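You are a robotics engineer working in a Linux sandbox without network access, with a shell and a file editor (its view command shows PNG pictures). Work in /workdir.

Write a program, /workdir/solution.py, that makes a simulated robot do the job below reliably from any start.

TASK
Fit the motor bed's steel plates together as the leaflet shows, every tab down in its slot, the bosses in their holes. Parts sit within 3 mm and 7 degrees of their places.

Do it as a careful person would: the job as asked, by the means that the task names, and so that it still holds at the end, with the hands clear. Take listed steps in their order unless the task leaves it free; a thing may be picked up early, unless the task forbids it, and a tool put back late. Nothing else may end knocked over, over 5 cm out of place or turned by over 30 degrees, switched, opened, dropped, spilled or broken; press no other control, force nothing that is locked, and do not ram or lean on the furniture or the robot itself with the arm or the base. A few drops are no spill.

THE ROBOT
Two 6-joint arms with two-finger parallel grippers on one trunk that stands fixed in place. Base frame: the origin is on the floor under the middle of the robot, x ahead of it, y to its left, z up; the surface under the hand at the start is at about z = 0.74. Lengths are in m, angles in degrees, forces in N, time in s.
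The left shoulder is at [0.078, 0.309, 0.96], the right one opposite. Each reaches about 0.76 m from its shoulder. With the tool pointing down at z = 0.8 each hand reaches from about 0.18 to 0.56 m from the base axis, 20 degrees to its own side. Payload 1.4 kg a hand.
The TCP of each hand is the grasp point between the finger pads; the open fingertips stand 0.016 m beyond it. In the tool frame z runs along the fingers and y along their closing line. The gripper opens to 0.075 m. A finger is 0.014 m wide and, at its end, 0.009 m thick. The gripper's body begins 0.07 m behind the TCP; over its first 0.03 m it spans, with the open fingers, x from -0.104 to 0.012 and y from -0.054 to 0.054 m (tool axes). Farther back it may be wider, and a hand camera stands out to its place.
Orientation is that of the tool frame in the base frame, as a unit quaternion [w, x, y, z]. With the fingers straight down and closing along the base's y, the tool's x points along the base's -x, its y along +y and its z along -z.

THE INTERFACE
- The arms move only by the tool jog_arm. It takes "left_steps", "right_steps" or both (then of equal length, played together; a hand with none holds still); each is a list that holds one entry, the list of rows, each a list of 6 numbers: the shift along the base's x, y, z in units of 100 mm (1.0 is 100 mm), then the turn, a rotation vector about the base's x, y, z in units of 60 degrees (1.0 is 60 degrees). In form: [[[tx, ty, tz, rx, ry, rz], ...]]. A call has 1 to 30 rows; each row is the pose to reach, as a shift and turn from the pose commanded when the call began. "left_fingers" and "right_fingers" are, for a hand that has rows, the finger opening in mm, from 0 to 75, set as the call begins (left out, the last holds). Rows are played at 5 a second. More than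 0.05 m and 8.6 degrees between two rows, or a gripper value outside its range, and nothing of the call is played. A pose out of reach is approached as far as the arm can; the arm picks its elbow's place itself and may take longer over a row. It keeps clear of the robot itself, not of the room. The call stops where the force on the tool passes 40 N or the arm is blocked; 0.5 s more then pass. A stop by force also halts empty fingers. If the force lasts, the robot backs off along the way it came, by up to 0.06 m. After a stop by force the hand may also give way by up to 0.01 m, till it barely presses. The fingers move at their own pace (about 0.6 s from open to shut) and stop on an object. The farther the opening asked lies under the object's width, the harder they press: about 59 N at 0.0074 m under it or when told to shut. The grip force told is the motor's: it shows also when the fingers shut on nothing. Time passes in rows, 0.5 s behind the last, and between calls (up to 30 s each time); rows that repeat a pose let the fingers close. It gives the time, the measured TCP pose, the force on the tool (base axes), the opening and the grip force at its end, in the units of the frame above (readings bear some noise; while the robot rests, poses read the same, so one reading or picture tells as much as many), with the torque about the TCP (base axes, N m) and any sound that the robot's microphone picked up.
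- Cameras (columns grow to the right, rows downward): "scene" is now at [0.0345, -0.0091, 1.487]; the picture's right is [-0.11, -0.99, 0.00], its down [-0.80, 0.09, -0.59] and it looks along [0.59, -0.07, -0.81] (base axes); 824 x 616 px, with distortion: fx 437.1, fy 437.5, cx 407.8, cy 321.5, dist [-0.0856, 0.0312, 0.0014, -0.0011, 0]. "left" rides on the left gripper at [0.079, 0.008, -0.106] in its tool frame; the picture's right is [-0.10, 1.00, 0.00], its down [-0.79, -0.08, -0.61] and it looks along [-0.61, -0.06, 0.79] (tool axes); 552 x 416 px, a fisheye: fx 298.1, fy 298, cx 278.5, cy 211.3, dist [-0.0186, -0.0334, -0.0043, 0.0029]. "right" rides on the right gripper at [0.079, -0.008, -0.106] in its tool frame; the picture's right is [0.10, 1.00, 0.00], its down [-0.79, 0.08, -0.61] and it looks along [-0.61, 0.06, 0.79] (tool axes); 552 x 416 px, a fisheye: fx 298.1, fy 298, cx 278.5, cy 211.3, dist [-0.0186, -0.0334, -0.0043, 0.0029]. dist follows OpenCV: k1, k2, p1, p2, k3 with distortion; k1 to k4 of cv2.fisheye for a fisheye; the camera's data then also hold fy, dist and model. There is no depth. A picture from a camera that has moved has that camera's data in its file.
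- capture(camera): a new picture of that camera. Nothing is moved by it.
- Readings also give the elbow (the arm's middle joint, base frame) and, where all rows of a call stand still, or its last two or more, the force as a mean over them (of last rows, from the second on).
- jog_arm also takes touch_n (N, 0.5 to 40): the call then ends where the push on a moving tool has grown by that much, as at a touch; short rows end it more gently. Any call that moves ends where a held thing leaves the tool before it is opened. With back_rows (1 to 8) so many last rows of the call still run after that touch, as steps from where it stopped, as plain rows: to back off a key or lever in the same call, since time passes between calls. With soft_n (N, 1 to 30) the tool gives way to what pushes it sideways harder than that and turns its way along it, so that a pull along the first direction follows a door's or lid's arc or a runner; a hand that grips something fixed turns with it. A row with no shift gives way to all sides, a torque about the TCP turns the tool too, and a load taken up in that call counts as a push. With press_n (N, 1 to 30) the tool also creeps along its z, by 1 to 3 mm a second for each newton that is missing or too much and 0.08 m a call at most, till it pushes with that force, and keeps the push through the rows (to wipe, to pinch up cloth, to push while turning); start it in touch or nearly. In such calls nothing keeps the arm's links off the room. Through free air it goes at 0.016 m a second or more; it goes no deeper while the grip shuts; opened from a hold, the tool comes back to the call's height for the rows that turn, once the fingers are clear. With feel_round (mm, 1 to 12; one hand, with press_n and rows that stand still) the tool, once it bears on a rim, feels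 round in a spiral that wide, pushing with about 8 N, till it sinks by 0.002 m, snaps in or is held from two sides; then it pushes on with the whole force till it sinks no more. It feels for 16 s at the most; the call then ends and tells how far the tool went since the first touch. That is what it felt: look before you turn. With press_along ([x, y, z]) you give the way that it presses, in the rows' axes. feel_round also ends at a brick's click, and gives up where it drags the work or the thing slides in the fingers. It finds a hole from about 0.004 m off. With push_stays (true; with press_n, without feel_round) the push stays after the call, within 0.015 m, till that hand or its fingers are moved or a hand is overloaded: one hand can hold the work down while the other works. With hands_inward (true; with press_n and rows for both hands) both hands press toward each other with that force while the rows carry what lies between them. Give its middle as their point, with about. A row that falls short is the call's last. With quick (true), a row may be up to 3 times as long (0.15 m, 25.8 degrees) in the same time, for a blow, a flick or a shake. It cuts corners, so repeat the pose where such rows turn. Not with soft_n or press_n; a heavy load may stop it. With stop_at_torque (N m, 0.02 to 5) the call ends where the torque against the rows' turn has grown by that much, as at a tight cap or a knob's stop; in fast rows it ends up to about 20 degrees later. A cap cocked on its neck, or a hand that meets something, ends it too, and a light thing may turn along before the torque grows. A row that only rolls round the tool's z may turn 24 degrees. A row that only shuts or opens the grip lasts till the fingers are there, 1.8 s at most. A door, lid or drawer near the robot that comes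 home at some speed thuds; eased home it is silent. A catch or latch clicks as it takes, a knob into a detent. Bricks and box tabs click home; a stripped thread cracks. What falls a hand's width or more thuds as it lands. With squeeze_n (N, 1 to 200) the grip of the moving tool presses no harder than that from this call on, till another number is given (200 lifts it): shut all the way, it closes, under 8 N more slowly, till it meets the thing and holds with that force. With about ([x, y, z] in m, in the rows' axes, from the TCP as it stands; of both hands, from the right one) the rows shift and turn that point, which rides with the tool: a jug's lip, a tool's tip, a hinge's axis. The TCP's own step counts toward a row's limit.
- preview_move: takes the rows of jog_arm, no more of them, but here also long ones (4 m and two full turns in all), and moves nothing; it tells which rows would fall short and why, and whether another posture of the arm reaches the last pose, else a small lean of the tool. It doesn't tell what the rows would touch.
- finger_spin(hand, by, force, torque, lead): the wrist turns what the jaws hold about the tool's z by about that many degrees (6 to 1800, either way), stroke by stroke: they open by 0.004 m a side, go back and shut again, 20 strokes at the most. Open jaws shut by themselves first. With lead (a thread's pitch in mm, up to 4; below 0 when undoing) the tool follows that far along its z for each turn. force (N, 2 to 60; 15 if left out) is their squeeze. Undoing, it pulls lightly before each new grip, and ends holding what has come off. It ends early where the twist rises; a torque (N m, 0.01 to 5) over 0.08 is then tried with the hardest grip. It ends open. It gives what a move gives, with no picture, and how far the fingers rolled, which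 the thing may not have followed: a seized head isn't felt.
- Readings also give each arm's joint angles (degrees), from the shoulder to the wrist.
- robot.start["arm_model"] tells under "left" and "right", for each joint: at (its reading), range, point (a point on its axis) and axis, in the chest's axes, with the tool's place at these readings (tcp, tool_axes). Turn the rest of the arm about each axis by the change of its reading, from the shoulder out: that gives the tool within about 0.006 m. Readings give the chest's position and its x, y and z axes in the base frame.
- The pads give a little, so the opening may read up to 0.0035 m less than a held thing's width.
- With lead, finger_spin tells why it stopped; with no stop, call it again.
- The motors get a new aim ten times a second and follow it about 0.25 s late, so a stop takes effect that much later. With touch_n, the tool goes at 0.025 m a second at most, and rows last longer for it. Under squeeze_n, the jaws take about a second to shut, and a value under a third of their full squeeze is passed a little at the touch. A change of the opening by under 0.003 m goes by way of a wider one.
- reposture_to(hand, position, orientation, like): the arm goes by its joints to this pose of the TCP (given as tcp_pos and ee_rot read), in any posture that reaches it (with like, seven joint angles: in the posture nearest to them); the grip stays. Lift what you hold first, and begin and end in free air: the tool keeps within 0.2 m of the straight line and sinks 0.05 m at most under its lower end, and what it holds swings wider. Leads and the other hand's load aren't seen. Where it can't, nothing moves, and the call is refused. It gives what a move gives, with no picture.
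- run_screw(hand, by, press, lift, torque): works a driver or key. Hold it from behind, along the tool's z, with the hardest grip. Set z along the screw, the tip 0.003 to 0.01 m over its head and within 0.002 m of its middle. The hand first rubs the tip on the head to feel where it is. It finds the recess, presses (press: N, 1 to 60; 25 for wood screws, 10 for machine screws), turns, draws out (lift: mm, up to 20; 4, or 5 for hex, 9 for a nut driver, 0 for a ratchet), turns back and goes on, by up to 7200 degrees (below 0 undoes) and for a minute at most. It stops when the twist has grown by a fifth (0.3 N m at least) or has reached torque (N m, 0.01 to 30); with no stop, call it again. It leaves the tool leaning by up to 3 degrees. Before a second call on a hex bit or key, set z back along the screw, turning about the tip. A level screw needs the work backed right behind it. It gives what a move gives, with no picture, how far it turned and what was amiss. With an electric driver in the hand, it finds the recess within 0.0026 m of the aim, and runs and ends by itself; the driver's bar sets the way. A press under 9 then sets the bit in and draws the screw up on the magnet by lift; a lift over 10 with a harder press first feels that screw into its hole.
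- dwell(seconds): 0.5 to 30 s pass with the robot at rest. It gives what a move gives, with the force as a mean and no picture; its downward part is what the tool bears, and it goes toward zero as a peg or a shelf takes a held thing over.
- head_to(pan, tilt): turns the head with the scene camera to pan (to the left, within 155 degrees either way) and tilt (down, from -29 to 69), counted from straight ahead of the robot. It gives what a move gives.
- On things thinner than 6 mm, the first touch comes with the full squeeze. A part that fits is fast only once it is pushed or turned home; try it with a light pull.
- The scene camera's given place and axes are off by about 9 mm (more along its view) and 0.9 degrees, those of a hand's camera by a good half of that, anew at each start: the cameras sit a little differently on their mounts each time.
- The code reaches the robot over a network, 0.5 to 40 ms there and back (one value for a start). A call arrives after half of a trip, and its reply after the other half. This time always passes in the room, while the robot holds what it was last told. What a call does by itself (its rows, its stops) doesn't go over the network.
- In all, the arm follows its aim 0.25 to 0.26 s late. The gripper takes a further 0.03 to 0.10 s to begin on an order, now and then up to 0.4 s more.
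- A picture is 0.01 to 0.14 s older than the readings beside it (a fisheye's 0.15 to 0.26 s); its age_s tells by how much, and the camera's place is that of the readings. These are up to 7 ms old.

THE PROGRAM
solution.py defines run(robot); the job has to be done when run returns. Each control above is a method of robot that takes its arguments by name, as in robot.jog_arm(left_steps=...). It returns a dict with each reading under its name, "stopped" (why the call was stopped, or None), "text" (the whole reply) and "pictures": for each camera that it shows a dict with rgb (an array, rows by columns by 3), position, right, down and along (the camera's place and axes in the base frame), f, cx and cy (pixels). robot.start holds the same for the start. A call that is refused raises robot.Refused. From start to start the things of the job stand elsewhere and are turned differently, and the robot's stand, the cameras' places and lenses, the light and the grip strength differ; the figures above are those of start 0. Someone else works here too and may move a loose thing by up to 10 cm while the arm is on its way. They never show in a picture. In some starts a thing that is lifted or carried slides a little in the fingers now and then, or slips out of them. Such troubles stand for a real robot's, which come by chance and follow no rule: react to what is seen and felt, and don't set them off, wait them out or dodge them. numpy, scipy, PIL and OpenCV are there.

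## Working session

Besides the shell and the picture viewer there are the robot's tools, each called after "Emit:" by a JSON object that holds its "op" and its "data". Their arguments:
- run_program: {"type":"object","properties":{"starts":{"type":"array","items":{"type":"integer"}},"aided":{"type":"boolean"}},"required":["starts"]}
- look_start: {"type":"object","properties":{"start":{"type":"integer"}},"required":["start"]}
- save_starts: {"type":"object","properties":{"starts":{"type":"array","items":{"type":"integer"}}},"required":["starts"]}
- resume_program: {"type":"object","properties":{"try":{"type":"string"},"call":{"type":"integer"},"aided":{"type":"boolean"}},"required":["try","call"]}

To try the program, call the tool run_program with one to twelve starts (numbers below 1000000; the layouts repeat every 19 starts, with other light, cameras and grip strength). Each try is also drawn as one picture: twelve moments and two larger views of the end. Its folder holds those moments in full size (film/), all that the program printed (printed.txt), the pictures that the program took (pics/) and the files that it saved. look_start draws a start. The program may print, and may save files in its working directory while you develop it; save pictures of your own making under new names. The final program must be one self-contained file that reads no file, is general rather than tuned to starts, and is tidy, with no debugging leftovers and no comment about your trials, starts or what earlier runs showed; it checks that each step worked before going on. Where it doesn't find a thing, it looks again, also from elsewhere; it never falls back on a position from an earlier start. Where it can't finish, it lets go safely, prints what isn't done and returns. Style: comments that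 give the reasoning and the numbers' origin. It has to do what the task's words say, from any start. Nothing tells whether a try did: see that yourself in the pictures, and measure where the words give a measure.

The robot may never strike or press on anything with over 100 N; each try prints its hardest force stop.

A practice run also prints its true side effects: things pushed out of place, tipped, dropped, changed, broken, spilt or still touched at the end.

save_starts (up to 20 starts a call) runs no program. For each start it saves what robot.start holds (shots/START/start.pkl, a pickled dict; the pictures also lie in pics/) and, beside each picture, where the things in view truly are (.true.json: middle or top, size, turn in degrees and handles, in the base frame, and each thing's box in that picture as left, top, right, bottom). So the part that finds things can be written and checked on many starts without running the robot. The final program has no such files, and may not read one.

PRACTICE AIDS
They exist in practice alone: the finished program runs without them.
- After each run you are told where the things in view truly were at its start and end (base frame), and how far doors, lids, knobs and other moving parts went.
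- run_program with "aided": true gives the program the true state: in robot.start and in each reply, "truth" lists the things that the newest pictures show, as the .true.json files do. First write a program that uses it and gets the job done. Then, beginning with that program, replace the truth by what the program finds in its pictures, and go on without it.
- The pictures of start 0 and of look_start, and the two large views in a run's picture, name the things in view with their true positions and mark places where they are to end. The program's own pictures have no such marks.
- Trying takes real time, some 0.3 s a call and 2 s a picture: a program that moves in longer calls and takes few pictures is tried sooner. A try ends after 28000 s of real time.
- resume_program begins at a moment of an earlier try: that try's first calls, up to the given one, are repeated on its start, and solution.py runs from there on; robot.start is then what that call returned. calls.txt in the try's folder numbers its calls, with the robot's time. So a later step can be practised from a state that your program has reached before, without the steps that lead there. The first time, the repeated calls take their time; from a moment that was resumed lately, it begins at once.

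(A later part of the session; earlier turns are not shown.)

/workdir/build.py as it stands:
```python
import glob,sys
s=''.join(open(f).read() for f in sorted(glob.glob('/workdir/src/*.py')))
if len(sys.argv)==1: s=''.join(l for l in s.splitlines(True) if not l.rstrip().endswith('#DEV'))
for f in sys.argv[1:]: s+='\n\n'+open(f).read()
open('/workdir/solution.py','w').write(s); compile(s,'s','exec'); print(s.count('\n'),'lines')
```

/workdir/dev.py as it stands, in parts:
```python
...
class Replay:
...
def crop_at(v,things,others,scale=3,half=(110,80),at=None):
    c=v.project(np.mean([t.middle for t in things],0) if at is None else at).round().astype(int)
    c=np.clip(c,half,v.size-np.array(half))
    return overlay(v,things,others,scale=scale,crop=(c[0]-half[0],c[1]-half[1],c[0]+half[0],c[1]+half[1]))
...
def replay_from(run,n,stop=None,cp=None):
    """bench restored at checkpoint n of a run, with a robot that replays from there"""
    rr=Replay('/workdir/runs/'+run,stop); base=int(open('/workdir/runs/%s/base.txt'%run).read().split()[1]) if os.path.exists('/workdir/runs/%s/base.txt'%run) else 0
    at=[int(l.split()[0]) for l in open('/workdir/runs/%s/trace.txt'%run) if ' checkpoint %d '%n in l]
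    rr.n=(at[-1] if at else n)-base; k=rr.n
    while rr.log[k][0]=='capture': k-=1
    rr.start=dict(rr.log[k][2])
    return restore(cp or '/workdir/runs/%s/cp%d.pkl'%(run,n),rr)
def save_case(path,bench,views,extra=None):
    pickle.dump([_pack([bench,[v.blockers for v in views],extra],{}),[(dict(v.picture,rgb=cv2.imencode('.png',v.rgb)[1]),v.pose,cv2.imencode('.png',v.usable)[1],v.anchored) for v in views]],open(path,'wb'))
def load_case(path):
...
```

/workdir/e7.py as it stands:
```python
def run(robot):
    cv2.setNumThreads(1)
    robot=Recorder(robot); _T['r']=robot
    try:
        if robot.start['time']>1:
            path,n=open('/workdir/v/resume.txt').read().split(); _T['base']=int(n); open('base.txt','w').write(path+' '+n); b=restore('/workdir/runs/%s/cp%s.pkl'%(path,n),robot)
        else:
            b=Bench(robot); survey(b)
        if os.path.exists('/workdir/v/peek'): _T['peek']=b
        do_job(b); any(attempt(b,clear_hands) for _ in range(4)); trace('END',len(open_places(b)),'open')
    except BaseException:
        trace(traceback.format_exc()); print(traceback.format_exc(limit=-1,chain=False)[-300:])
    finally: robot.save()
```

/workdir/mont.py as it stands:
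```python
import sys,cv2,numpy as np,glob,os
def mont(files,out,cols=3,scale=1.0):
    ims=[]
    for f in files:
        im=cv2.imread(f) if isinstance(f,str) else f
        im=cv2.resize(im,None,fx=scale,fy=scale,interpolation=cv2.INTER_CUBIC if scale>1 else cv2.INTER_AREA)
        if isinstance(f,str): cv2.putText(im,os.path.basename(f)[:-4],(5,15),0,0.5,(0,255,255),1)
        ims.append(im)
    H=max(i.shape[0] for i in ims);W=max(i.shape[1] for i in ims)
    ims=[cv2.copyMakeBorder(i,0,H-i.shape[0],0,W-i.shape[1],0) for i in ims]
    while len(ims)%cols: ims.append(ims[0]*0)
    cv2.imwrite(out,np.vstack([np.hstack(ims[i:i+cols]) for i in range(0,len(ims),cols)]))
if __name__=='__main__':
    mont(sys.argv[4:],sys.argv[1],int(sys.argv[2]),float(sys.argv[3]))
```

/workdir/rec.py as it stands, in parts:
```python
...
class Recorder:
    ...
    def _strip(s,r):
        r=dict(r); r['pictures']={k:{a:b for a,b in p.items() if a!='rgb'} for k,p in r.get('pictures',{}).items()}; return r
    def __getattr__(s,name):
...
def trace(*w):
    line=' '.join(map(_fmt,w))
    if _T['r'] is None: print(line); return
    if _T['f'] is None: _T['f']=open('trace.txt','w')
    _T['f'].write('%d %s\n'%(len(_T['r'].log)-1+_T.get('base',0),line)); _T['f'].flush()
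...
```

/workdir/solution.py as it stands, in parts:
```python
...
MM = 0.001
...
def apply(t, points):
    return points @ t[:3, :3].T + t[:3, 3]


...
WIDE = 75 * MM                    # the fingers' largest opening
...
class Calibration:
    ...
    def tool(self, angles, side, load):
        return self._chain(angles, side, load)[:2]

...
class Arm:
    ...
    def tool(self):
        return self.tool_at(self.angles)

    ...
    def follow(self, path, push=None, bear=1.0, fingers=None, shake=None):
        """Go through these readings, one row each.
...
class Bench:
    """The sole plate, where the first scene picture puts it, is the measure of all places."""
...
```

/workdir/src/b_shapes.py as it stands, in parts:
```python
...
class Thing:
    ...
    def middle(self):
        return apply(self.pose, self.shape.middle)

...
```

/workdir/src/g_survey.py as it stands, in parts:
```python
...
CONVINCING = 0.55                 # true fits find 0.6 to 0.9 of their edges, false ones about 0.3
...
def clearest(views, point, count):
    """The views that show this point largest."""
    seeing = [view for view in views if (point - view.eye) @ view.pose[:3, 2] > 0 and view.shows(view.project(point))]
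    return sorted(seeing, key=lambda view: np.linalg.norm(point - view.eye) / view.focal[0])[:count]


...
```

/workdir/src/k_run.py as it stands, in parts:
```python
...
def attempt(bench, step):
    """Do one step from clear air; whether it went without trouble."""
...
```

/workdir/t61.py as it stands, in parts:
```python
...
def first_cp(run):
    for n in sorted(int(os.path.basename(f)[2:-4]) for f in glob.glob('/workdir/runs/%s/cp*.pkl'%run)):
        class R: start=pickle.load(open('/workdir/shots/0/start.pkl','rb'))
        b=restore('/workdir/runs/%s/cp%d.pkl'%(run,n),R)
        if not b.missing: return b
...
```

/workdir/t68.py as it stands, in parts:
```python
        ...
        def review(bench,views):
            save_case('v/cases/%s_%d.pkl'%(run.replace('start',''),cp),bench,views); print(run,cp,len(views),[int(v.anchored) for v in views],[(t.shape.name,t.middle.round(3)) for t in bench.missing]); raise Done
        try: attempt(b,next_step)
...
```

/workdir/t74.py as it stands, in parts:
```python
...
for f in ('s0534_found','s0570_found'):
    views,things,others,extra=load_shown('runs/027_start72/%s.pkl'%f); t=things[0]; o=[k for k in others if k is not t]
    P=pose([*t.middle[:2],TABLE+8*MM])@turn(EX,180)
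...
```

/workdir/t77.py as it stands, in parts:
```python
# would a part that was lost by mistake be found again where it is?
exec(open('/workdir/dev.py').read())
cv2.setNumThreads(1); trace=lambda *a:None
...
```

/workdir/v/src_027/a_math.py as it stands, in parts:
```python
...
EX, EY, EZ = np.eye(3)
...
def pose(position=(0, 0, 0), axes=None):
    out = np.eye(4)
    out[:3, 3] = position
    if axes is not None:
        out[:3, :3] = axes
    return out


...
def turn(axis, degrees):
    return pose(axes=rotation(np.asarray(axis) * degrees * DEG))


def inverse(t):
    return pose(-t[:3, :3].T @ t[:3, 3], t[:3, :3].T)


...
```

```bash
cd /workdir && pkill -f t79.py; cat > e11.py <<'EOF'
# dev only: the hand lets go of chosen parts on their way, to practise the recovery
import sys
_travel=Bench.travel; _S={}
def _staged(self,arm,goal,fingers=None):
    if not (arm.held and sys._getframe(1).f_code.co_name=='set_in' and len(self.fitted) in _S['when']): return _travel(self,arm,goal,fingers)
    _S['when'].remove(len(self.fitted)); follow=arm.follow; share=_S['rng'].uniform(0.5,0.95)
    def cut(path,fingers=None):
        del arm.follow; n=max(1,int(share*(len(path)-2))); follow(path[:n]); trace('STAGED DROP',arm.held.shape.name,share,apply(arm.tool@arm.grip,arm.held.shape.middle))
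        follow(path[n:n+2],fingers=min(arm.opening+14*MM,WIDE)); follow([arm.goal]*3,fingers=0)
    arm.follow=cut
    try: _travel(self,arm,goal,fingers)
    finally: arm.__dict__.pop('follow',None)
Bench.travel=_staged
_run=run
def run(robot):
    _S['rng']=np.random.default_rng(int(robot.start['pictures']['scene']['rgb'][::7,::7].sum())+int(open('/workdir/v/seed').read()))
    _S['when']={int(_S['rng'].choice(g)) for g in ((1,2,3),(4,5),(6,7),(8,9),(10,11,12,13))}
    _run(robot)
EOF
echo 1 > v/seed; echo 5700 > v/limit; rm -f v/stop v/peek; python3 build.py rec.py e7.py e11.py && python3 -c "import solution" && python3 -m pyflakes solution.py 2>/dev/null | head; cp -r src v/src_028; df -h /workdir | tail -1; du -sh runs
```

```text
3046 lines
/dev/vda        252G  4.3G   77G   6% /
2.5G	runs
```

```bash
cd /workdir && cat > t80.py <<'EOF'
# replays the first calls of a run with the new code, as far as it does not diverge
exec(open('/workdir/dev.py').read())
for run,cp in (('027_start77',297),('027_start72',436),('027_start76',None)):
    if cp is None: cp=sorted(int(os.path.basename(f)[2:-4]) for f in glob.glob('/workdir/runs/%s/cp*.pkl'%run))[2]
    b=replay_from(run,cp); t0=time.process_time()
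    try: attempt(b,next_step)
    except Replay.End: pass
    print(run,'%.0fs'%(time.process_time()-t0))
EOF
timeout 500 python3 t80.py 2>&1 | grep -v "^near\|^    " | cut -c1-200
```

```text
guesses (0.00 0.00)
review sole plate [-0.01 0.00 0.00 0.00 0.00 0.02] 0.77 2888
review short plate stand [-0.47 -0.80 0.00 0.00 0.00 -0.44] 0.83 404
review long plate stand [0.54 -0.13 0.00 0.00 0.00 0.04] 0.73 1622
review rail rest [0.30 0.03 0.00 0.00 0.00 0.34] 0.79 337
review boss block [-0.87 -0.52 0.00 0.00 0.00 -0.06] 0.86 429
guesses (0.00 0.00 0.00 0.00)
candidate lifting eye [0.420 -0.152 0.768] [-0.070 0.763 0.643] 0.72
FOUND lifting eye [0.420 -0.152 0.768] [-0.070 0.763 0.643]
027_start77 15s
guesses ()
review sole plate [0.00 0.01 0.00 0.00 0.00 0.03] 0.76 801
review short plate stand [-0.39 -0.00 0.00 0.00 0.00 0.04] 0.83 336
review long plate stand [-0.84 -0.70 0.00 0.00 0.00 0.03] 0.81 897
review rail rest [0.50 0.80 0.00 0.00 0.00 0.03] 0.81 175
review boss block [1.31 0.61 0.00 0.00 0.00 0.04] 0.86 89
guesses ()
candidate round boss [0.471 -0.363 0.750] [-0.05 -0.02 -1.00] 0.69
FOUND round boss [0.471 -0.363 0.750] [-0.05 -0.02 -1.00]
027_start72 5s
TAKE top rail left 3.47 34.00 [0.00 0.00 -13.00 0.00 0.00 0.00]
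review rail rest [-0.32 -0.60 0.00 0.00 0.00 0.22] 0.93 58
miss [-1.70 -1.40 0.65 0.10 -0.11 -0.21]
miss [-1.70 -1.40 0.65 0.10 -0.11 -0.21]
width 33.20
PUT top rail [0.418 0.480 0.743] [0.00 0.00 1.00]
let go, spring [-0.40 -0.78 0.46 -0.17 0.03 0.07]
027_start76 3s
```

Emit:
{"op": "run_program", "data": {"starts": [4,6,8,14,17,31]}}

```text
start 4: the program ran to its end; ended at 3234 s after 1005 calls; force stops 0; side effects: none; picture: runs/028_start4/film.png
truly, at the start (base frame, m): square middle rib middle [0.424, 0.36, 0.779], turned 12.0 degrees; long rib middle [0.435, -0.242, 0.78], turned -5.0 degrees; sloped end rib middle [0.414, 0.411, 0.783], turned 12.0 degrees; lifting eye middle [0.39, -0.183, 0.78], turned -5.0 degrees; top rail middle [0.443, 0.0, 0.751], turned -10.0 degrees; square middle rib middle [0.435, 0.309, 0.779], turned 12.0 degrees; long rib middle [0.431, -0.297, 0.78], turned -5.0 degrees; sloped end rib middle [0.445, 0.258, 0.783], turned 12.0 degrees; lifting eye middle [0.49, -0.191, 0.78], turned -5.0 degrees; top rail middle [0.539, 0.102, 0.751], turned -1.0 degrees; round boss middle [0.459, -0.082, 0.759], turned -58.0 degrees; round boss middle [0.566, -0.004, 0.751], turned -179.0 degrees; round boss middle [0.601, -0.287, 0.751], turned 106.0 degrees; round boss middle [0.548, -0.097, 0.751], turned -153.0 degrees; sole plate middle [0.425, 0.015, 0.744], turned -90.0 degrees; long plate stand middle [0.435, -0.242, 0.753], turned -95.0 degrees
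truly, at the end (base frame, m): square middle rib middle [0.425, 0.04, 0.779], turned 0.0 degrees; long rib middle [0.397, 0.015, 0.772], turned 90.0 degrees; sloped end rib middle [0.425, 0.09, 0.776], turned 0.0 degrees; lifting eye middle [0.425, -0.11, 0.772], turned 0.0 degrees; top rail middle [0.379, 0.015, 0.808], turned 90.0 degrees; square middle rib middle [0.425, -0.01, 0.779], turned 0.0 degrees; long rib middle [0.453, 0.015, 0.772], turned 90.0 degrees; sloped end rib middle [0.425, -0.06, 0.776], turned 0.0 degrees; lifting eye middle [0.425, 0.14, 0.772], turned 1.0 degrees; top rail middle [0.47, 0.015, 0.807], turned -90.0 degrees; round boss middle [0.47, -0.035, 0.816], turned -63.0 degrees; round boss middle [0.566, -0.004, 0.751], turned -179.0 degrees; round boss middle [0.483, 0.028, 0.821], turned 171.0 degrees; round boss middle [0.548, -0.097, 0.751], turned -153.0 degrees; short plate stand middle [0.43, 0.335, 0.753], turned -78.0 degrees; long plate stand middle [0.435, -0.242, 0.753], turned -95.0 degrees
the square middle rib slipped out of the fingers
the sloped end rib slipped out of the fingers
the lifting eye slipped out of the fingers
the top rail or something beside it is in the way of the fingers
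the top rail slipped out of the fingers
the left arm: the pose is out of reach
the round boss slipped out of the fingers
a round boss is nowhere to be seen
a round boss is nowhere to be seen
a round boss is nowhere to be seen
a round boss is nowhere to be seen
a round boss is nowhere to be seen
ine 2990, in checkpoint
    if os.path.exists('/workdir/v/stop') or time.time()-_T['t0']>float(open('/workdir/v/limit').read()): raise KeyboardInterrupt
                                                                                                         ^^^^^^^^^^^^^^^^^^^^^^^
KeyboardInterrupt

start 6: the program ran to its end; ended at 2825 s after 936 calls; force stops 0; side effects: none; picture: runs/028_start6/film.png
truly, at the start (base frame, m): square middle rib middle [0.418, 0.283, 0.779], turned 6.0 degrees; long rib middle [0.435, -0.33, 0.78], turned 1.0 degrees; sloped end rib middle [0.412, 0.335, 0.783], turned 6.0 degrees; lifting eye middle [0.384, -0.276, 0.78], turned 1.0 degrees; top rail middle [0.644, 0.002, 0.757], turned -146.0 degrees; square middle rib middle [0.423, 0.232, 0.779], turned 6.0 degrees; long rib middle [0.436, -0.385, 0.78], turned 1.0 degrees; sloped end rib middle [0.429, 0.18, 0.783], turned 6.0 degrees; lifting eye middle [0.484, -0.274, 0.78], turned 1.0 degrees; top rail middle [0.419, -0.143, 0.751], turned -74.0 degrees; round boss middle [0.56, -0.103, 0.751], turned 162.0 degrees; round boss middle [0.378, 0.084, 0.759], turned 65.0 degrees; round boss middle [0.682, -0.367, 0.751], turned -92.0 degrees; round boss middle [0.707, -0.136, 0.751], turned -7.0 degrees; short plate stand middle [0.421, 0.258, 0.753], turned -84.0 degrees; long plate stand middle [0.435, -0.33, 0.753], turned -89.0 degrees
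truly, at the end (base frame, m): square middle rib middle [0.425, -0.01, 0.779], turned 0.0 degrees; long rib middle [0.397, -0.035, 0.772], turned 90.0 degrees; sloped end rib middle [0.425, 0.04, 0.776], turned 0.0 degrees; lifting eye middle [0.425, -0.16, 0.772], turned 0.0 degrees; top rail middle [0.379, -0.035, 0.808], turned -90.0 degrees; square middle rib middle [0.425, -0.06, 0.779], turned 0.0 degrees; long rib middle [0.453, -0.035, 0.772], turned 90.0 degrees; sloped end rib middle [0.425, -0.11, 0.776], turned 180.0 degrees; lifting eye middle [0.425, 0.09, 0.772], turned 1.0 degrees; top rail middle [0.471, -0.035, 0.808], turned -90.0 degrees; round boss middle [0.59, -0.04, 0.751], turned 160.0 degrees; round boss middle [0.415, -0.495, 0.75], turned -19.0 degrees; round boss middle [0.47, -0.086, 0.816], turned -68.0 degrees; round boss middle [0.707, -0.136, 0.751], turned -7.0 degrees; sole plate middle [0.425, -0.035, 0.744], turned -90.0 degrees; rail rest middle [0.595, 0.055, 0.747], turned -91.0 degrees
the long rib slipped out of the fingers
the square middle rib slipped out of the fingers
the sloped end rib slipped out of the fingers
the square middle rib may have come out of its place
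a square middle rib is nowhere to be seen
the lifting eye slipped out of the fingers
the top rail slipped out of the fingers
the top rail does not go in
the top rail does not go in
the top rail does not go in
the top rail is not where it was
the top rail slipped out of the fingers
the round boss did not come between the fingers as it should
ine 2990, in checkpoint
    if os.path.exists('/workdir/v/stop') or time.time()-_T['t0']>float(open('/workdir/v/limit').read()): raise KeyboardInterrupt
                                                                                                         ^^^^^^^^^^^^^^^^^^^^^^^
KeyboardInterrupt

start 8: the program ran to its end; ended at 3297 s after 1011 calls; force stops 0; side effects: none; picture: runs/028_start8/film.png
truly, at the start (base frame, m): square middle rib middle [0.392, 0.372, 0.779], turned 0.0 degrees; long rib middle [0.395, -0.276, 0.78], turned 14.0 degrees; sloped end rib middle [0.391, 0.424, 0.783], turned 0.0 degrees; lifting eye middle [0.333, -0.235, 0.78], turned 14.0 degrees; top rail middle [0.422, -0.069, 0.751], turned -42.0 degrees; square middle rib middle [0.392, 0.32, 0.779], turned 0.0 degrees; long rib middle [0.408, -0.329, 0.78], turned 14.0 degrees; sloped end rib middle [0.392, 0.268, 0.783], turned 0.0 degrees; lifting eye middle [0.43, -0.211, 0.78], turned 14.0 degrees; top rail middle [0.523, 0.128, 0.757], turned 96.0 degrees; round boss middle [0.309, -0.087, 0.759], turned 80.0 degrees; round boss middle [0.259, -0.133, 0.751], turned -69.0 degrees; round boss middle [0.612, 0.259, 0.751], turned -9.0 degrees; round boss middle [0.601, -0.267, 0.751], turned -74.0 degrees; sole plate middle [0.375, 0.015, 0.744], turned -90.0 degrees; long plate stand middle [0.395,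 -0.276, 0.753], turned -76.0 degrees
truly, at the end (base frame, m): square middle rib middle [0.375, -0.01, 0.779], turned 0.0 degrees; long rib middle [0.403, 0.015, 0.772], turned 90.0 degrees; sloped end rib middle [0.375, -0.06, 0.776], turned 0.0 degrees; lifting eye middle [0.375, -0.11, 0.772], turned 0.0 degrees; top rail middle [0.429, -0.449, 0.743], turned -22.0 degrees; square middle rib middle [0.375, 0.04, 0.779], turned 0.0 degrees; long rib middle [0.346, 0.015, 0.772], turned 90.0 degrees; sloped end rib middle [0.375, 0.09, 0.776], turned 0.0 degrees; lifting eye middle [0.37, 0.076, 0.816], turned -1.0 degrees; top rail middle [0.523, 0.128, 0.757], turned 96.0 degrees; round boss middle [0.435, 0.211, 0.751], turned -33.0 degrees; round boss middle [0.259, -0.133, 0.751], turned -69.0 degrees; round boss middle [0.612, 0.259, 0.751], turned -9.0 degrees; round boss middle [0.601, -0.267, 0.751], turned -74.0 degrees; short plate stand middle [0.392, 0.346, 0.753], turned -90.0 degrees; long plate stand middle [0.395, -0.276, 0.753], turned -76.0 degrees
the long rib slipped out of the fingers
the sloped end rib slipped out of the fingers
the sloped end rib slipped out of the fingers
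the lifting eye slipped out of the fingers
a lifting eye is nowhere to be seen
a lifting eye is nowhere to be seen
a lifting eye is nowhere to be seen
a lifting eye is nowhere to be seen
a lifting eye is nowhere to be seen
a lifting eye is nowhere to be seen
a lifting eye is nowhere to be seen
ine 2990, in checkpoint
    if os.path.exists('/workdir/v/stop') or time.time()-_T['t0']>float(open('/workdir/v/limit').read()): raise KeyboardInterrupt
                                                                                                         ^^^^^^^^^^^^^^^^^^^^^^^
KeyboardInterrupt

start 14: the program ran to its end; ended at 2828 s after 848 calls; force stops 0; side effects: none; picture: runs/028_start14/film.png
truly, at the start (base frame, m): square middle rib middle [0.455, 0.41, 0.779], turned 7.0 degrees; long rib middle [0.385, -0.247, 0.78], turned 8.0 degrees; sloped end rib middle [0.448, 0.462, 0.783], turned 7.0 degrees; lifting eye middle [0.328, -0.2, 0.78], turned 8.0 degrees; top rail middle [0.328, 0.061, 0.751], turned -34.0 degrees; square middle rib middle [0.461, 0.359, 0.779], turned 7.0 degrees; long rib middle [0.393, -0.302, 0.78], turned 8.0 degrees; sloped end rib middle [0.467, 0.307, 0.783], turned 7.0 degrees; lifting eye middle [0.427, -0.186, 0.78], turned 8.0 degrees; top rail middle [0.498, 0.12, 0.756], turned 128.0 degrees; round boss middle [0.587, 0.292, 0.751], turned -133.0 degrees; round boss middle [0.667, -0.189, 0.751], turned 28.0 degrees; round boss middle [0.49, -0.123, 0.751], turned -106.0 degrees; round boss middle [0.5, -0.031, 0.751], turned 154.0 degrees; sole plate middle [0.375, 0.065, 0.744], turned -90.0 degrees; long plate stand middle [0.385, -0.247, 0.753], turned -82.0 degrees
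truly, at the end (base frame, m): square middle rib middle [0.386, -0.247, 0.779], turned 8.0 degrees; long rib middle [0.403, 0.065, 0.772], turned 90.0 degrees; sloped end rib middle [0.457, 0.411, 0.783], turned 6.0 degrees; lifting eye middle [0.451, 0.463, 0.78], turned 6.0 degrees; top rail middle [0.396, 0.547, 0.743], turned -173.0 degrees; square middle rib middle [0.394, -0.302, 0.779], turned 9.0 degrees; long rib middle [0.327, -0.2, 0.78], turned 9.0 degrees; sloped end rib middle [0.462, 0.359, 0.783], turned 7.0 degrees; lifting eye middle [0.469, 0.307, 0.78], turned -174.0 degrees; top rail middle [0.436, -0.475, 0.743], turned -26.0 degrees; round boss middle [0.495, -0.114, 0.751], turned 98.0 degrees; round boss middle [0.382, 0.131, 0.758], turned 176.0 degrees; round boss middle [0.465, -0.353, 0.751], turned 9.0 degrees; round boss middle [0.466, -0.413, 0.751], turned -102.0 degrees; sole plate middle [0.375, 0.065, 0.744], turned -90.0 degrees; rail rest middle [0.545, 0.155, 0.747], turned -90.0 degrees
the square middle rib slipped out of the fingers
the sloped end rib slipped out of the fingers
the lifting eye slipped out of the fingers
the top rail slipped out of the fingers
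the round boss slipped out of the fingers
the round boss cannot be taken as it lies
the round boss cannot be taken as it lies
the round boss is not quite where it was
the round boss cannot be taken as it lies
the right arm: the pose is out of reach
the right arm: the pose is out of reach
the round boss cannot be taken as it lies
ine 2990, in checkpoint
    if os.path.exists('/workdir/v/stop') or time.time()-_T['t0']>float(open('/workdir/v/limit').read()): raise KeyboardInterrupt
                                                                                                         ^^^^^^^^^^^^^^^^^^^^^^^
KeyboardInterrupt

start 17: the program ran to its end; ended at 3227 s after 929 calls; force stops 0; side effects: none; picture: runs/028_start17/film.png
truly, at the start (base frame, m): square middle rib middle [0.476, 0.38, 0.779], turned 23.0 degrees; long rib middle [0.5, -0.275, 0.78], turned 0.0 degrees; sloped end rib middle [0.455, 0.428, 0.783], turned 23.0 degrees; lifting eye middle [0.45, -0.22, 0.78], turned 0.0 degrees; top rail middle [0.554, 0.058, 0.751], turned -152.0 degrees; square middle rib middle [0.496, 0.332, 0.779], turned 23.0 degrees; long rib middle [0.5, -0.33, 0.78], turned 0.0 degrees; sloped end rib middle [0.516, 0.284, 0.783], turned 23.0 degrees; lifting eye middle [0.55, -0.22, 0.78], turned 0.0 degrees; top rail middle [0.499, 0.174, 0.753], turned -177.0 degrees; round boss middle [0.737, 0.259, 0.751], turned 85.0 degrees; round boss middle [0.556, -0.12, 0.759], turned 85.0 degrees; round boss middle [0.423, -0.394, 0.751], turned -4.0 degrees; round boss middle [0.604, -0.116, 0.751], turned 53.0 degrees; long plate stand middle [0.5, -0.275, 0.753], turned -90.0 degrees; short plate stand middle [0.486, 0.356, 0.753],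 turned -67.0 degrees
truly, at the end (base frame, m): square middle rib middle [0.475, 0.04, 0.779], turned -180.0 degrees; long rib middle [0.503, 0.015, 0.772], turned 90.0 degrees; sloped end rib middle [0.475, -0.06, 0.776], turned 0.0 degrees; lifting eye middle [0.475, -0.11, 0.772], turned 0.0 degrees; top rail middle [0.52, 0.014, 0.807], turned -90.0 degrees; square middle rib middle [0.475, -0.01, 0.779], turned 0.0 degrees; long rib middle [0.447, 0.015, 0.772], turned 90.0 degrees; sloped end rib middle [0.475, 0.09, 0.776], turned 0.0 degrees; lifting eye middle [0.475, 0.14, 0.772], turned -1.0 degrees; top rail middle [0.429, 0.014, 0.807], turned 90.0 degrees; round boss middle [0.52, -0.036, 0.816], turned 36.0 degrees; round boss middle [0.52, 0.064, 0.816], turned 117.0 degrees; round boss middle [0.428, -0.036, 0.816], turned 60.0 degrees; short plate stand middle [0.485, 0.357, 0.753], turned -67.0 degrees; long plate stand middle [0.5, -0.275, 0.753], turned -90.0 degrees
the square middle rib slipped out of the fingers
the sloped end rib slipped out of the fingers
the lifting eye slipped out of the fingers
the top rail slipped out of the fingers
the round boss slipped out of the fingers
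the round boss cannot be taken as it lies
the round boss cannot be taken as it lies
the round boss cannot be taken as it lies
the round boss cannot be taken as it lies
the round boss cannot be taken as it lies
the round boss cannot be taken as it lies
the round boss cannot be taken as it lies
the round boss cannot be taken as it lies
the round boss cannot be taken as it lies
the round boss cannot be taken as it lies
the round boss cannot be taken as it lies
the round boss cannot be taken as it lies
the round boss cannot be taken as it lies
the round boss cannot be taken as it lies
the round boss cannot be taken as it lies
the round boss cannot be taken as it lies
the round boss cannot be taken as it lies

start 31: the program ran to its end; ended at 3138 s after 980 calls; force stops 0; side effects: none; picture: runs/028_start31/film.png
truly, at the start (base frame, m): square middle rib middle [0.393, 0.317, 0.779], turned -29.0 degrees; long rib middle [0.332, -0.317, 0.78], turned -9.0 degrees; sloped end rib middle [0.418, 0.362, 0.783], turned -29.0 degrees; lifting eye middle [0.291, -0.255, 0.78], turned -9.0 degrees; top rail middle [0.327, -0.032, 0.751], turned -173.0 degrees; square middle rib middle [0.367, 0.272, 0.779], turned -29.0 degrees; long rib middle [0.323, -0.372, 0.78], turned -9.0 degrees; sloped end rib middle [0.342, 0.226, 0.783], turned -29.0 degrees; lifting eye middle [0.39, -0.271, 0.78], turned -9.0 degrees; top rail middle [0.536, 0.039, 0.757], turned -68.0 degrees; round boss middle [0.539, -0.38, 0.751], turned 153.0 degrees; round boss middle [0.555, -0.322, 0.751], turned 129.0 degrees; round boss middle [0.243, -0.208, 0.75], turned 2.0 degrees; round boss middle [0.331, -0.091, 0.759], turned -61.0 degrees; sole plate middle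 [0.325, -0.035, 0.744], turned -90.0 degrees; long plate stand middle [0.332, -0.317, 0.753], turned -99.0 degrees
truly, at the end (base frame, m): square middle rib middle [0.324, -0.06, 0.779], turned 0.0 degrees; long rib middle [0.297, -0.035, 0.772], turned 90.0 degrees; sloped end rib middle [0.325, -0.11, 0.776], turned 0.0 degrees; lifting eye middle [0.465, 0.337, 0.772], turned 155.0 degrees; top rail middle [0.385, -0.486, 0.743], turned 153.0 degrees; square middle rib middle [0.324, -0.01, 0.779], turned 0.0 degrees; long rib middle [0.353, -0.035, 0.772], turned 90.0 degrees; sloped end rib middle [0.325, 0.04, 0.776], turned 0.0 degrees; lifting eye middle [0.325, -0.16, 0.772], turned 0.0 degrees; top rail middle [0.536, 0.039, 0.757], turned -68.0 degrees; round boss middle [0.539, -0.38, 0.751], turned 153.0 degrees; round boss middle [0.555, -0.322, 0.751], turned 129.0 degrees; round boss middle [0.359, -0.544, 0.75], turned -127.0 degrees; round boss middle [0.444, -0.215, 0.751], turned 68.0 degrees; long plate stand middle [0.332, -0.317, 0.753], turned -99.0 degrees; short plate stand middle [0.38, 0.295, 0.753], turned -119.0 degrees
the long rib slipped out of the fingers
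the sloped end rib slipped out of the fingers
the lifting eye slipped out of the fingers
the lifting eye slipped out of the fingers
the lifting eye is not quite where it was
the lifting eye slipped out of the fingers
a lifting eye is nowhere to be seen
a lifting eye is nowhere to be seen
a lifting eye is nowhere to be seen
a lifting eye is nowhere to be seen
a lifting eye is nowhere to be seen
a lifting eye is nowhere to be seen
a lifting eye is nowhere to be seen
ine 2990, in checkpoint
    if os.path.exists('/workdir/v/stop') or time.time()-_T['t0']>float(open('/workdir/v/limit').read()): raise KeyboardInterrupt
                                                                                                         ^^^^^^^^^^^^^^^^^^^^^^^
KeyboardInterrupt
```

```bash
cd /workdir; cat tr.sh; for s in 4 8 31; do echo "== $s"; grep -n "STAGED\|FOUND\|candidate\|guesses\|TROUBLE\|LOSE\|PASS\|NUDGE\|PUT\|FITTED" runs/028_start$s/trace.txt | cut -d: -f2- | awk '{k=$2$3$4$5$6$7$8; if(c[k]++<2) print}' | cut -c1-120 | tail -n +1 | grep -v "FITTED" | head -48; done
```

```text
#!/bin/bash
# brief trace: tr.sh run [from] [to]
grep -E "TAKE|PUT|NUDGE|DRAG|PASS|TROUBLE|LOSE|FOUND|FITTED|candidate|stuck|drawn|END|Error|^[0-9]+ \(" runs/$1/trace.txt | awk -v a=${2:-0} -v b=${3:-99999} '$1>=a && $1<=b' | cut -c1-170
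== 4
50 PUT round boss [0.458 -0.390 0.754] [0.00 0.00 1.00]
63 PUT top rail [0.428 -0.450 0.743] [0.00 0.00 1.00]
78 PUT top rail [0.458 0.510 0.743] [0.00 0.00 1.00]
156 STAGED DROP square middle rib 0.65 [0.466 0.121 0.881]
158 TROUBLE the square middle rib slipped out of the fingers
158 LOSE square middle rib [0.468 0.064 0.888]
159 guesses ()
173 guesses (0.00 0.00)
173 candidate square middle rib [0.460 0.119 0.780] [-0.00 -0.01 1.00] 0.67
173 FOUND square middle rib [0.460 0.119 0.780] [-0.00 -0.01 1.00]
267 STAGED DROP sloped end rib 0.90 [0.43 0.08 0.90]
269 TROUBLE the sloped end rib slipped out of the fingers
269 LOSE sloped end rib [0.442 0.076 0.886]
270 guesses ()
284 guesses (0.00 0.00 0.00)
284 candidate sloped end rib [0.430 0.082 0.782] [0.00 0.02 1.00] 0.75
284 FOUND sloped end rib [0.430 0.082 0.782] [0.00 0.02 1.00]
324 STAGED DROP lifting eye 0.56 [0.412 -0.168 0.830]
326 TROUBLE the lifting eye slipped out of the fingers
326 LOSE lifting eye [0.431 -0.128 0.820]
341 guesses (0.00 0.00 0.00 0.00)
341 candidate lifting eye [0.412 -0.168 0.772] [0.01 0.00 1.00] 0.72
341 FOUND lifting eye [0.412 -0.168 0.772] [0.01 0.00 1.00]
469 TROUBLE the top rail or something beside it is in the way of the fingers
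469 LOSE top rail [0.431 -0.452 0.743]
478 candidate top rail [0.379 -0.439 0.744] [-0.00 -0.01 1.00] 0.71
478 FOUND top rail [0.379 -0.439 0.744] [-0.00 -0.01 1.00]
485 STAGED DROP top rail 0.52 [0.443 -0.233 0.859]
487 TROUBLE the top rail slipped out of the fingers
487 LOSE top rail [0.453 -0.185 0.873]
502 candidate top rail [0.440 -0.234 0.769] [-0.00 -0.00 1.00] 0.80
502 FOUND top rail [0.440 -0.234 0.769] [-0.00 -0.00 1.00]
568 STAGED DROP round boss 0.81 [0.490 0.042 0.889]
570 TROUBLE the round boss slipped out of the fingers
570 LOSE round boss [0.476 0.058 0.895]
586 candidate round boss [0.585 0.004 0.750] [-1.00 -0.00 -0.01] 0.49
639 candidate round boss [0.532 0.040 0.750] [0.04 0.01 -1.00] 0.50
652 candidate round boss [0.524 -0.001 0.754] [0.05 -0.00 -1.00] 0.42
652 TROUBLE a round boss is nowhere to be seen
664 candidate round boss [0.480 0.018 0.822] [0.11 -0.10 0.99] 0.44
717 candidate round boss [0.358 -0.661 0.748] [-1.00 0.00 -0.03] 0.44
723 candidate round boss [0.358 -0.658 0.749] [-0.721 0.001 0.693] 0.27
723 TROUBLE a round boss is nowhere to be seen
729 candidate round boss [0.469 -0.600 0.750] [-1.00 0.00 -0.02] 0.34
782 candidate round boss [0.526 0.041 0.752] [-1.00 0.00 0.01] 0.54
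795 candidate round boss [0.568 0.054 0.750] [-0.738 -0.018 0.675] 0.35
808 candidate round boss [0.563 0.008 0.766] [-0.02 -0.06 1.00] 0.46
861 candidate round boss [0.359 -0.658 0.749] [-1.00 -0.00 -0.00] 0.44
== 8
51 PUT round boss [0.426 0.210 0.754] [0.00 0.00 1.00]
67 PUT top rail [0.426 -0.450 0.743] [0.00 0.00 1.00]
109 STAGED DROP long rib 0.71 [0.37 -0.03 0.92]
111 TROUBLE the long rib slipped out of the fingers
111 LOSE long rib [0.35 -0.00 0.93]
112 guesses ()
127 guesses (0.00)
127 candidate long rib [0.368 -0.025 0.779] [-0.00 -0.00 1.00] 0.66
127 FOUND long rib [0.368 -0.025 0.779] [-0.00 -0.00 1.00]
221 STAGED DROP sloped end rib 0.73 [0.42 0.02 0.91]
223 TROUBLE the sloped end rib slipped out of the fingers
223 LOSE sloped end rib [0.41 -0.02 0.92]
224 guesses ()
238 guesses (0.00 0.00 0.00 0.00 0.00)
295 candidate sloped end rib [0.447 -0.564 0.769] [0.003 0.585 0.811] 0.17
308 guesses (0.00)
308 candidate sloped end rib [0.435 0.022 0.807] [0.560 0.097 0.823] 0.70
308 FOUND sloped end rib [0.435 0.022 0.807] [0.560 0.097 0.823]
346 TROUBLE the sloped end rib slipped out of the fingers
346 LOSE sloped end rib [0.398 0.267 0.835]
348 guesses (0.00 0.00 0.00)
360 guesses (0.64 0.64 0.00 0.00 0.00)
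360 FOUND sloped end rib [0.381 0.268 0.783] [0.01 -0.02 1.00]
425 STAGED DROP lifting eye 0.53 [0.39 0.08 0.92]
427 TROUBLE the lifting eye slipped out of the fingers
427 LOSE lifting eye [0.37 0.11 0.93]
443 guesses (0.00 0.00 0.00 0.00 0.00)
443 candidate lifting eye [0.486 0.096 0.765] [0.709 0.628 -0.321] 0.34
500 candidate lifting eye [0.481 0.102 0.769] [0.282 0.581 0.764] 0.24
513 candidate lifting eye [0.481 0.100 0.764] [0.675 0.676 -0.297] 0.17
513 TROUBLE a lifting eye is nowhere to be seen
526 guesses (0.00 0.00 0.00 0.00 0.00 0.00)
526 candidate lifting eye [0.482 0.086 0.765] [-0.311 0.632 -0.710] 0.28
583 candidate lifting eye [0.486 0.093 0.762] [0.715 0.590 -0.374] 0.22
596 candidate lifting eye [0.492 0.087 0.763] [-0.746 0.641 -0.180] 0.17
596 TROUBLE a lifting eye is nowhere to be seen
609 candidate lifting eye [0.489 0.083 0.761] [-0.788 0.575 -0.222] 0.41
666 candidate lifting eye [0.486 0.102 0.761] [-0.320 0.752 -0.576] 0.18
679 candidate lifting eye [0.487 0.082 0.763] [0.677 0.594 -0.434] 0.16
692 guesses (0.00 0.00 0.00 0.00 0.00 0.00 0.00)
692 candidate lifting eye [0.486 0.079 0.770] [0.366 0.580 -0.728] 0.23
749 candidate lifting eye [0.485 0.072 0.771] [-0.014 0.561 0.828] 0.18
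762 candidate lifting eye [0.488 0.086 0.763] [0.740 0.579 -0.342] 0.18
775 guesses (0.00 0.00 0.00 0.00 0.00 0.00 0.00)
775 candidate lifting eye [0.480 0.093 0.767] [0.071 0.634 0.770] 0.19
832 candidate lifting eye [0.484 0.081 0.772] [-0.065 0.518 0.853] 0.15
845 candidate lifting eye [0.486 0.080 0.766] [0.679 0.608 -0.411] 0.18
858 candidate lifting eye [0.486 0.077 0.768] [-0.040 0.501 0.865] 0.22
== 31
42 guesses ()
55 guesses (0.78)
55 FOUND top rail [0.571 0.045 0.757] [-0.00 -0.01 1.00]
61 PUT round boss [0.477 -0.210 0.754] [0.00 0.00 1.00]
75 PUT top rail [0.417 -0.480 0.743] [0.00 0.00 1.00]
90 PUT round boss [0.387 -0.540 0.751] [1.00 0.00 0.00]
155 STAGED DROP long rib 0.93 [0.332 -0.030 0.853]
157 TROUBLE the long rib slipped out of the fingers
157 LOSE long rib [0.333 -0.029 0.829]
158 guesses ()
173 guesses (0.00)
173 candidate long rib [0.331 -0.030 0.772] [-0.00 -0.00 1.00] 0.66
173 FOUND long rib [0.331 -0.030 0.772] [-0.00 -0.00 1.00]
283 STAGED DROP sloped end rib 0.52 [0.381 0.179 0.886]
285 TROUBLE the sloped end rib slipped out of the fingers
285 LOSE sloped end rib [0.385 0.124 0.885]
286 guesses (0.00 0.00 0.00 0.00 0.00)
300 guesses (0.00 0.00 0.00 0.00 0.00 0.00)
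300 candidate sloped end rib [0.382 0.173 0.774] [0.00 0.00 1.00] 0.73
300 FOUND sloped end rib [0.382 0.173 0.774] [0.00 0.00 1.00]
338 STAGED DROP lifting eye 0.55 [0.344 -0.207 0.823]
340 TROUBLE the lifting eye slipped out of the fingers
340 LOSE lifting eye [0.357 -0.165 0.813]
355 guesses (0.00 0.00 0.00)
355 candidate lifting eye [0.350 -0.174 0.750] [-0.01 0.96 0.29] 0.49
409 guesses (0.00 0.00 0.00)
409 candidate lifting eye [0.348 -0.173 0.750] [0.02 0.97 0.23] 0.70
409 FOUND lifting eye [0.348 -0.173 0.750] [0.02 0.97 0.23]
416 TROUBLE the lifting eye slipped out of the fingers
416 LOSE lifting eye [0.348 -0.178 0.801]
433 guesses (0.77 0.00 0.00 0.00)
433 FOUND lifting eye [0.347 -0.171 0.750] [0.01 1.00 -0.01]
440 PUT lifting eye [0.387 0.540 0.742] [0.00 1.00 0.00]
489 PUT lifting eye [0.453 0.367 0.755] [0.00 0.00 1.00]
503 TROUBLE the lifting eye is not quite where it was
510 LOSE lifting eye [0.450 0.336 0.866]
524 guesses (0.00 0.00 0.00 0.00)
524 candidate lifting eye [0.629 0.543 0.759] [0.012 0.811 0.584] 0.42
578 candidate lifting eye [0.712 0.546 0.756] [-0.620 0.780 -0.086] 0.38
584 candidate lifting eye [0.723 0.551 0.767] [-0.133 0.518 -0.845] 0.17
584 TROUBLE a lifting eye is nowhere to be seen
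590 guesses (0.00 0.00 0.00 0.00 0.00 0.00 0.00 0.00)
590 candidate lifting eye [0.519 0.550 0.763] [0.002 0.766 0.642] 0.14
644 candidate lifting eye [0.707 0.552 0.766] [-0.016 0.612 0.791] 0.26
650 candidate lifting eye [0.713 0.546 0.759] [-0.128 0.834 0.537] 0.16
650 TROUBLE a lifting eye is nowhere to be seen
656 guesses (0.00 0.00 0.00 0.00 0.00 0.00 0.00 0.00)
656 candidate lifting eye [0.442 0.549 0.760] [-0.628 0.699 -0.343] 0.32
```

```bash
cd /workdir && ls runs/028_start8/film | tail -4; cat > t81.py <<'EOF'
# save the views of a search as a case:  run cp [nth find_missing with regions]
exec(open('/workdir/dev.py').read())
class Done(BaseException): pass
run,cp,nth=sys.argv[1],int(sys.argv[2]),int(sys.argv[3]); b=replay_from(run,cp); trace=lambda *a:None; _f=find_missing; n=[0]
def find_missing(bench,views,regions,enough=CONVINCING):
    if regions:
        n[0]+=1
        if n[0]==nth:
            save_case('v/cases/%s_%d.pkl'%(run.replace('start',''),cp),bench,views); print(run,cp,len(views),[int(v.anchored) for v in views],[(t.shape.name,t.middle.round(3)) for t in bench.missing]); raise Done
    _f(bench,views,regions,enough)
try: attempt(b,next_step)
except (Done,Replay.End): pass
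EOF
for s in 4 8 31; do grep checkpoint runs/028_start$s/trace.txt | awk '{printf "%s ",$3}'; echo; done; python3 t81.py 028_start8 427 1; python3 t81.py 028_start4 570 1; python3 t81.py 028_start31 510 1;  python3 t81.py 028_start8 223 1; python3 t81.py 028_start31 340 1
cat > t82.py <<'EOF'
exec(open('/workdir/dev.py').read())
ims=[]
for c,p in (('028_8_427',(0.37,0.076,0.816)),('028_4_570',(0.483,0.028,0.821)),('028_31_510',(0.465,0.337,0.772))):
    b,views,_=load_case('v/cases/%s.pkl'%c); L=int(c.split('_')[1])%19
    o=np.array([0.025,0.015]); cc=np.round((b.sole.pose[:2,3]-o)/0.05)*0.05+o; E=b.sole.pose@turn(EZ,0 if b.sole.pose[0,0]>0 else 180)@inverse(pose((cc[0],cc[1],0.748))); p=apply(E,np.array(p)); print(c,p.round(3))
    ims.append(np.hstack([crop_at(v,[],[],3,(50,50),at=p) for v in (clearest(views,p,5)*5)[:5]]))
cv2.imwrite('v/m.jpg',np.vstack(ims))
EOF
python3 t82.py
```

```text
08_2625s.png
09_2907s.png
10_3225s.png
11_3297s.png
44 56 70 85 116 144 158 172 203 230 256 269 283 314 326 340 365 398 459 469 477 487 501 525 558 570 651 722 794 866 938  line 
44 58 73 99 111 126 153 181 210 223 307 337 346 359 388 414 427 512 595 678 761 844 927  line 
42 54 68 82 97 144 157 172 172 205 237 272 285 299 328 340 408 416 432 452 478 500 502 510 583 649 715 781 847 913  line 
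028_start8 427 5 [1, 1, 1, 1, 1] [('lifting eye', array([0.36, 0.11, 0.93]))]
028_start4 570 5 [1, 1, 1, 1, 1] [('round boss', array([0.48, 0.06, 0.9 ]))]
028_start31 510 4 [1, 0, 1, 1] [('lifting eye', array([0.45, 0.34, 0.87]))]
028_start8 223 5 [1, 1, 1, 1, 1] [('sloped end rib', array([ 0.41, -0.01,  0.92]))]
028_start31 340 5 [1, 1, 1, 1, 1] [('lifting eye', array([ 0.36, -0.17,  0.81]))]
028_8_427 [0.36 0.07 0.82]
028_4_570 [0.49 0.02 0.82]
028_31_510 [0.45 0.34 0.77]
```

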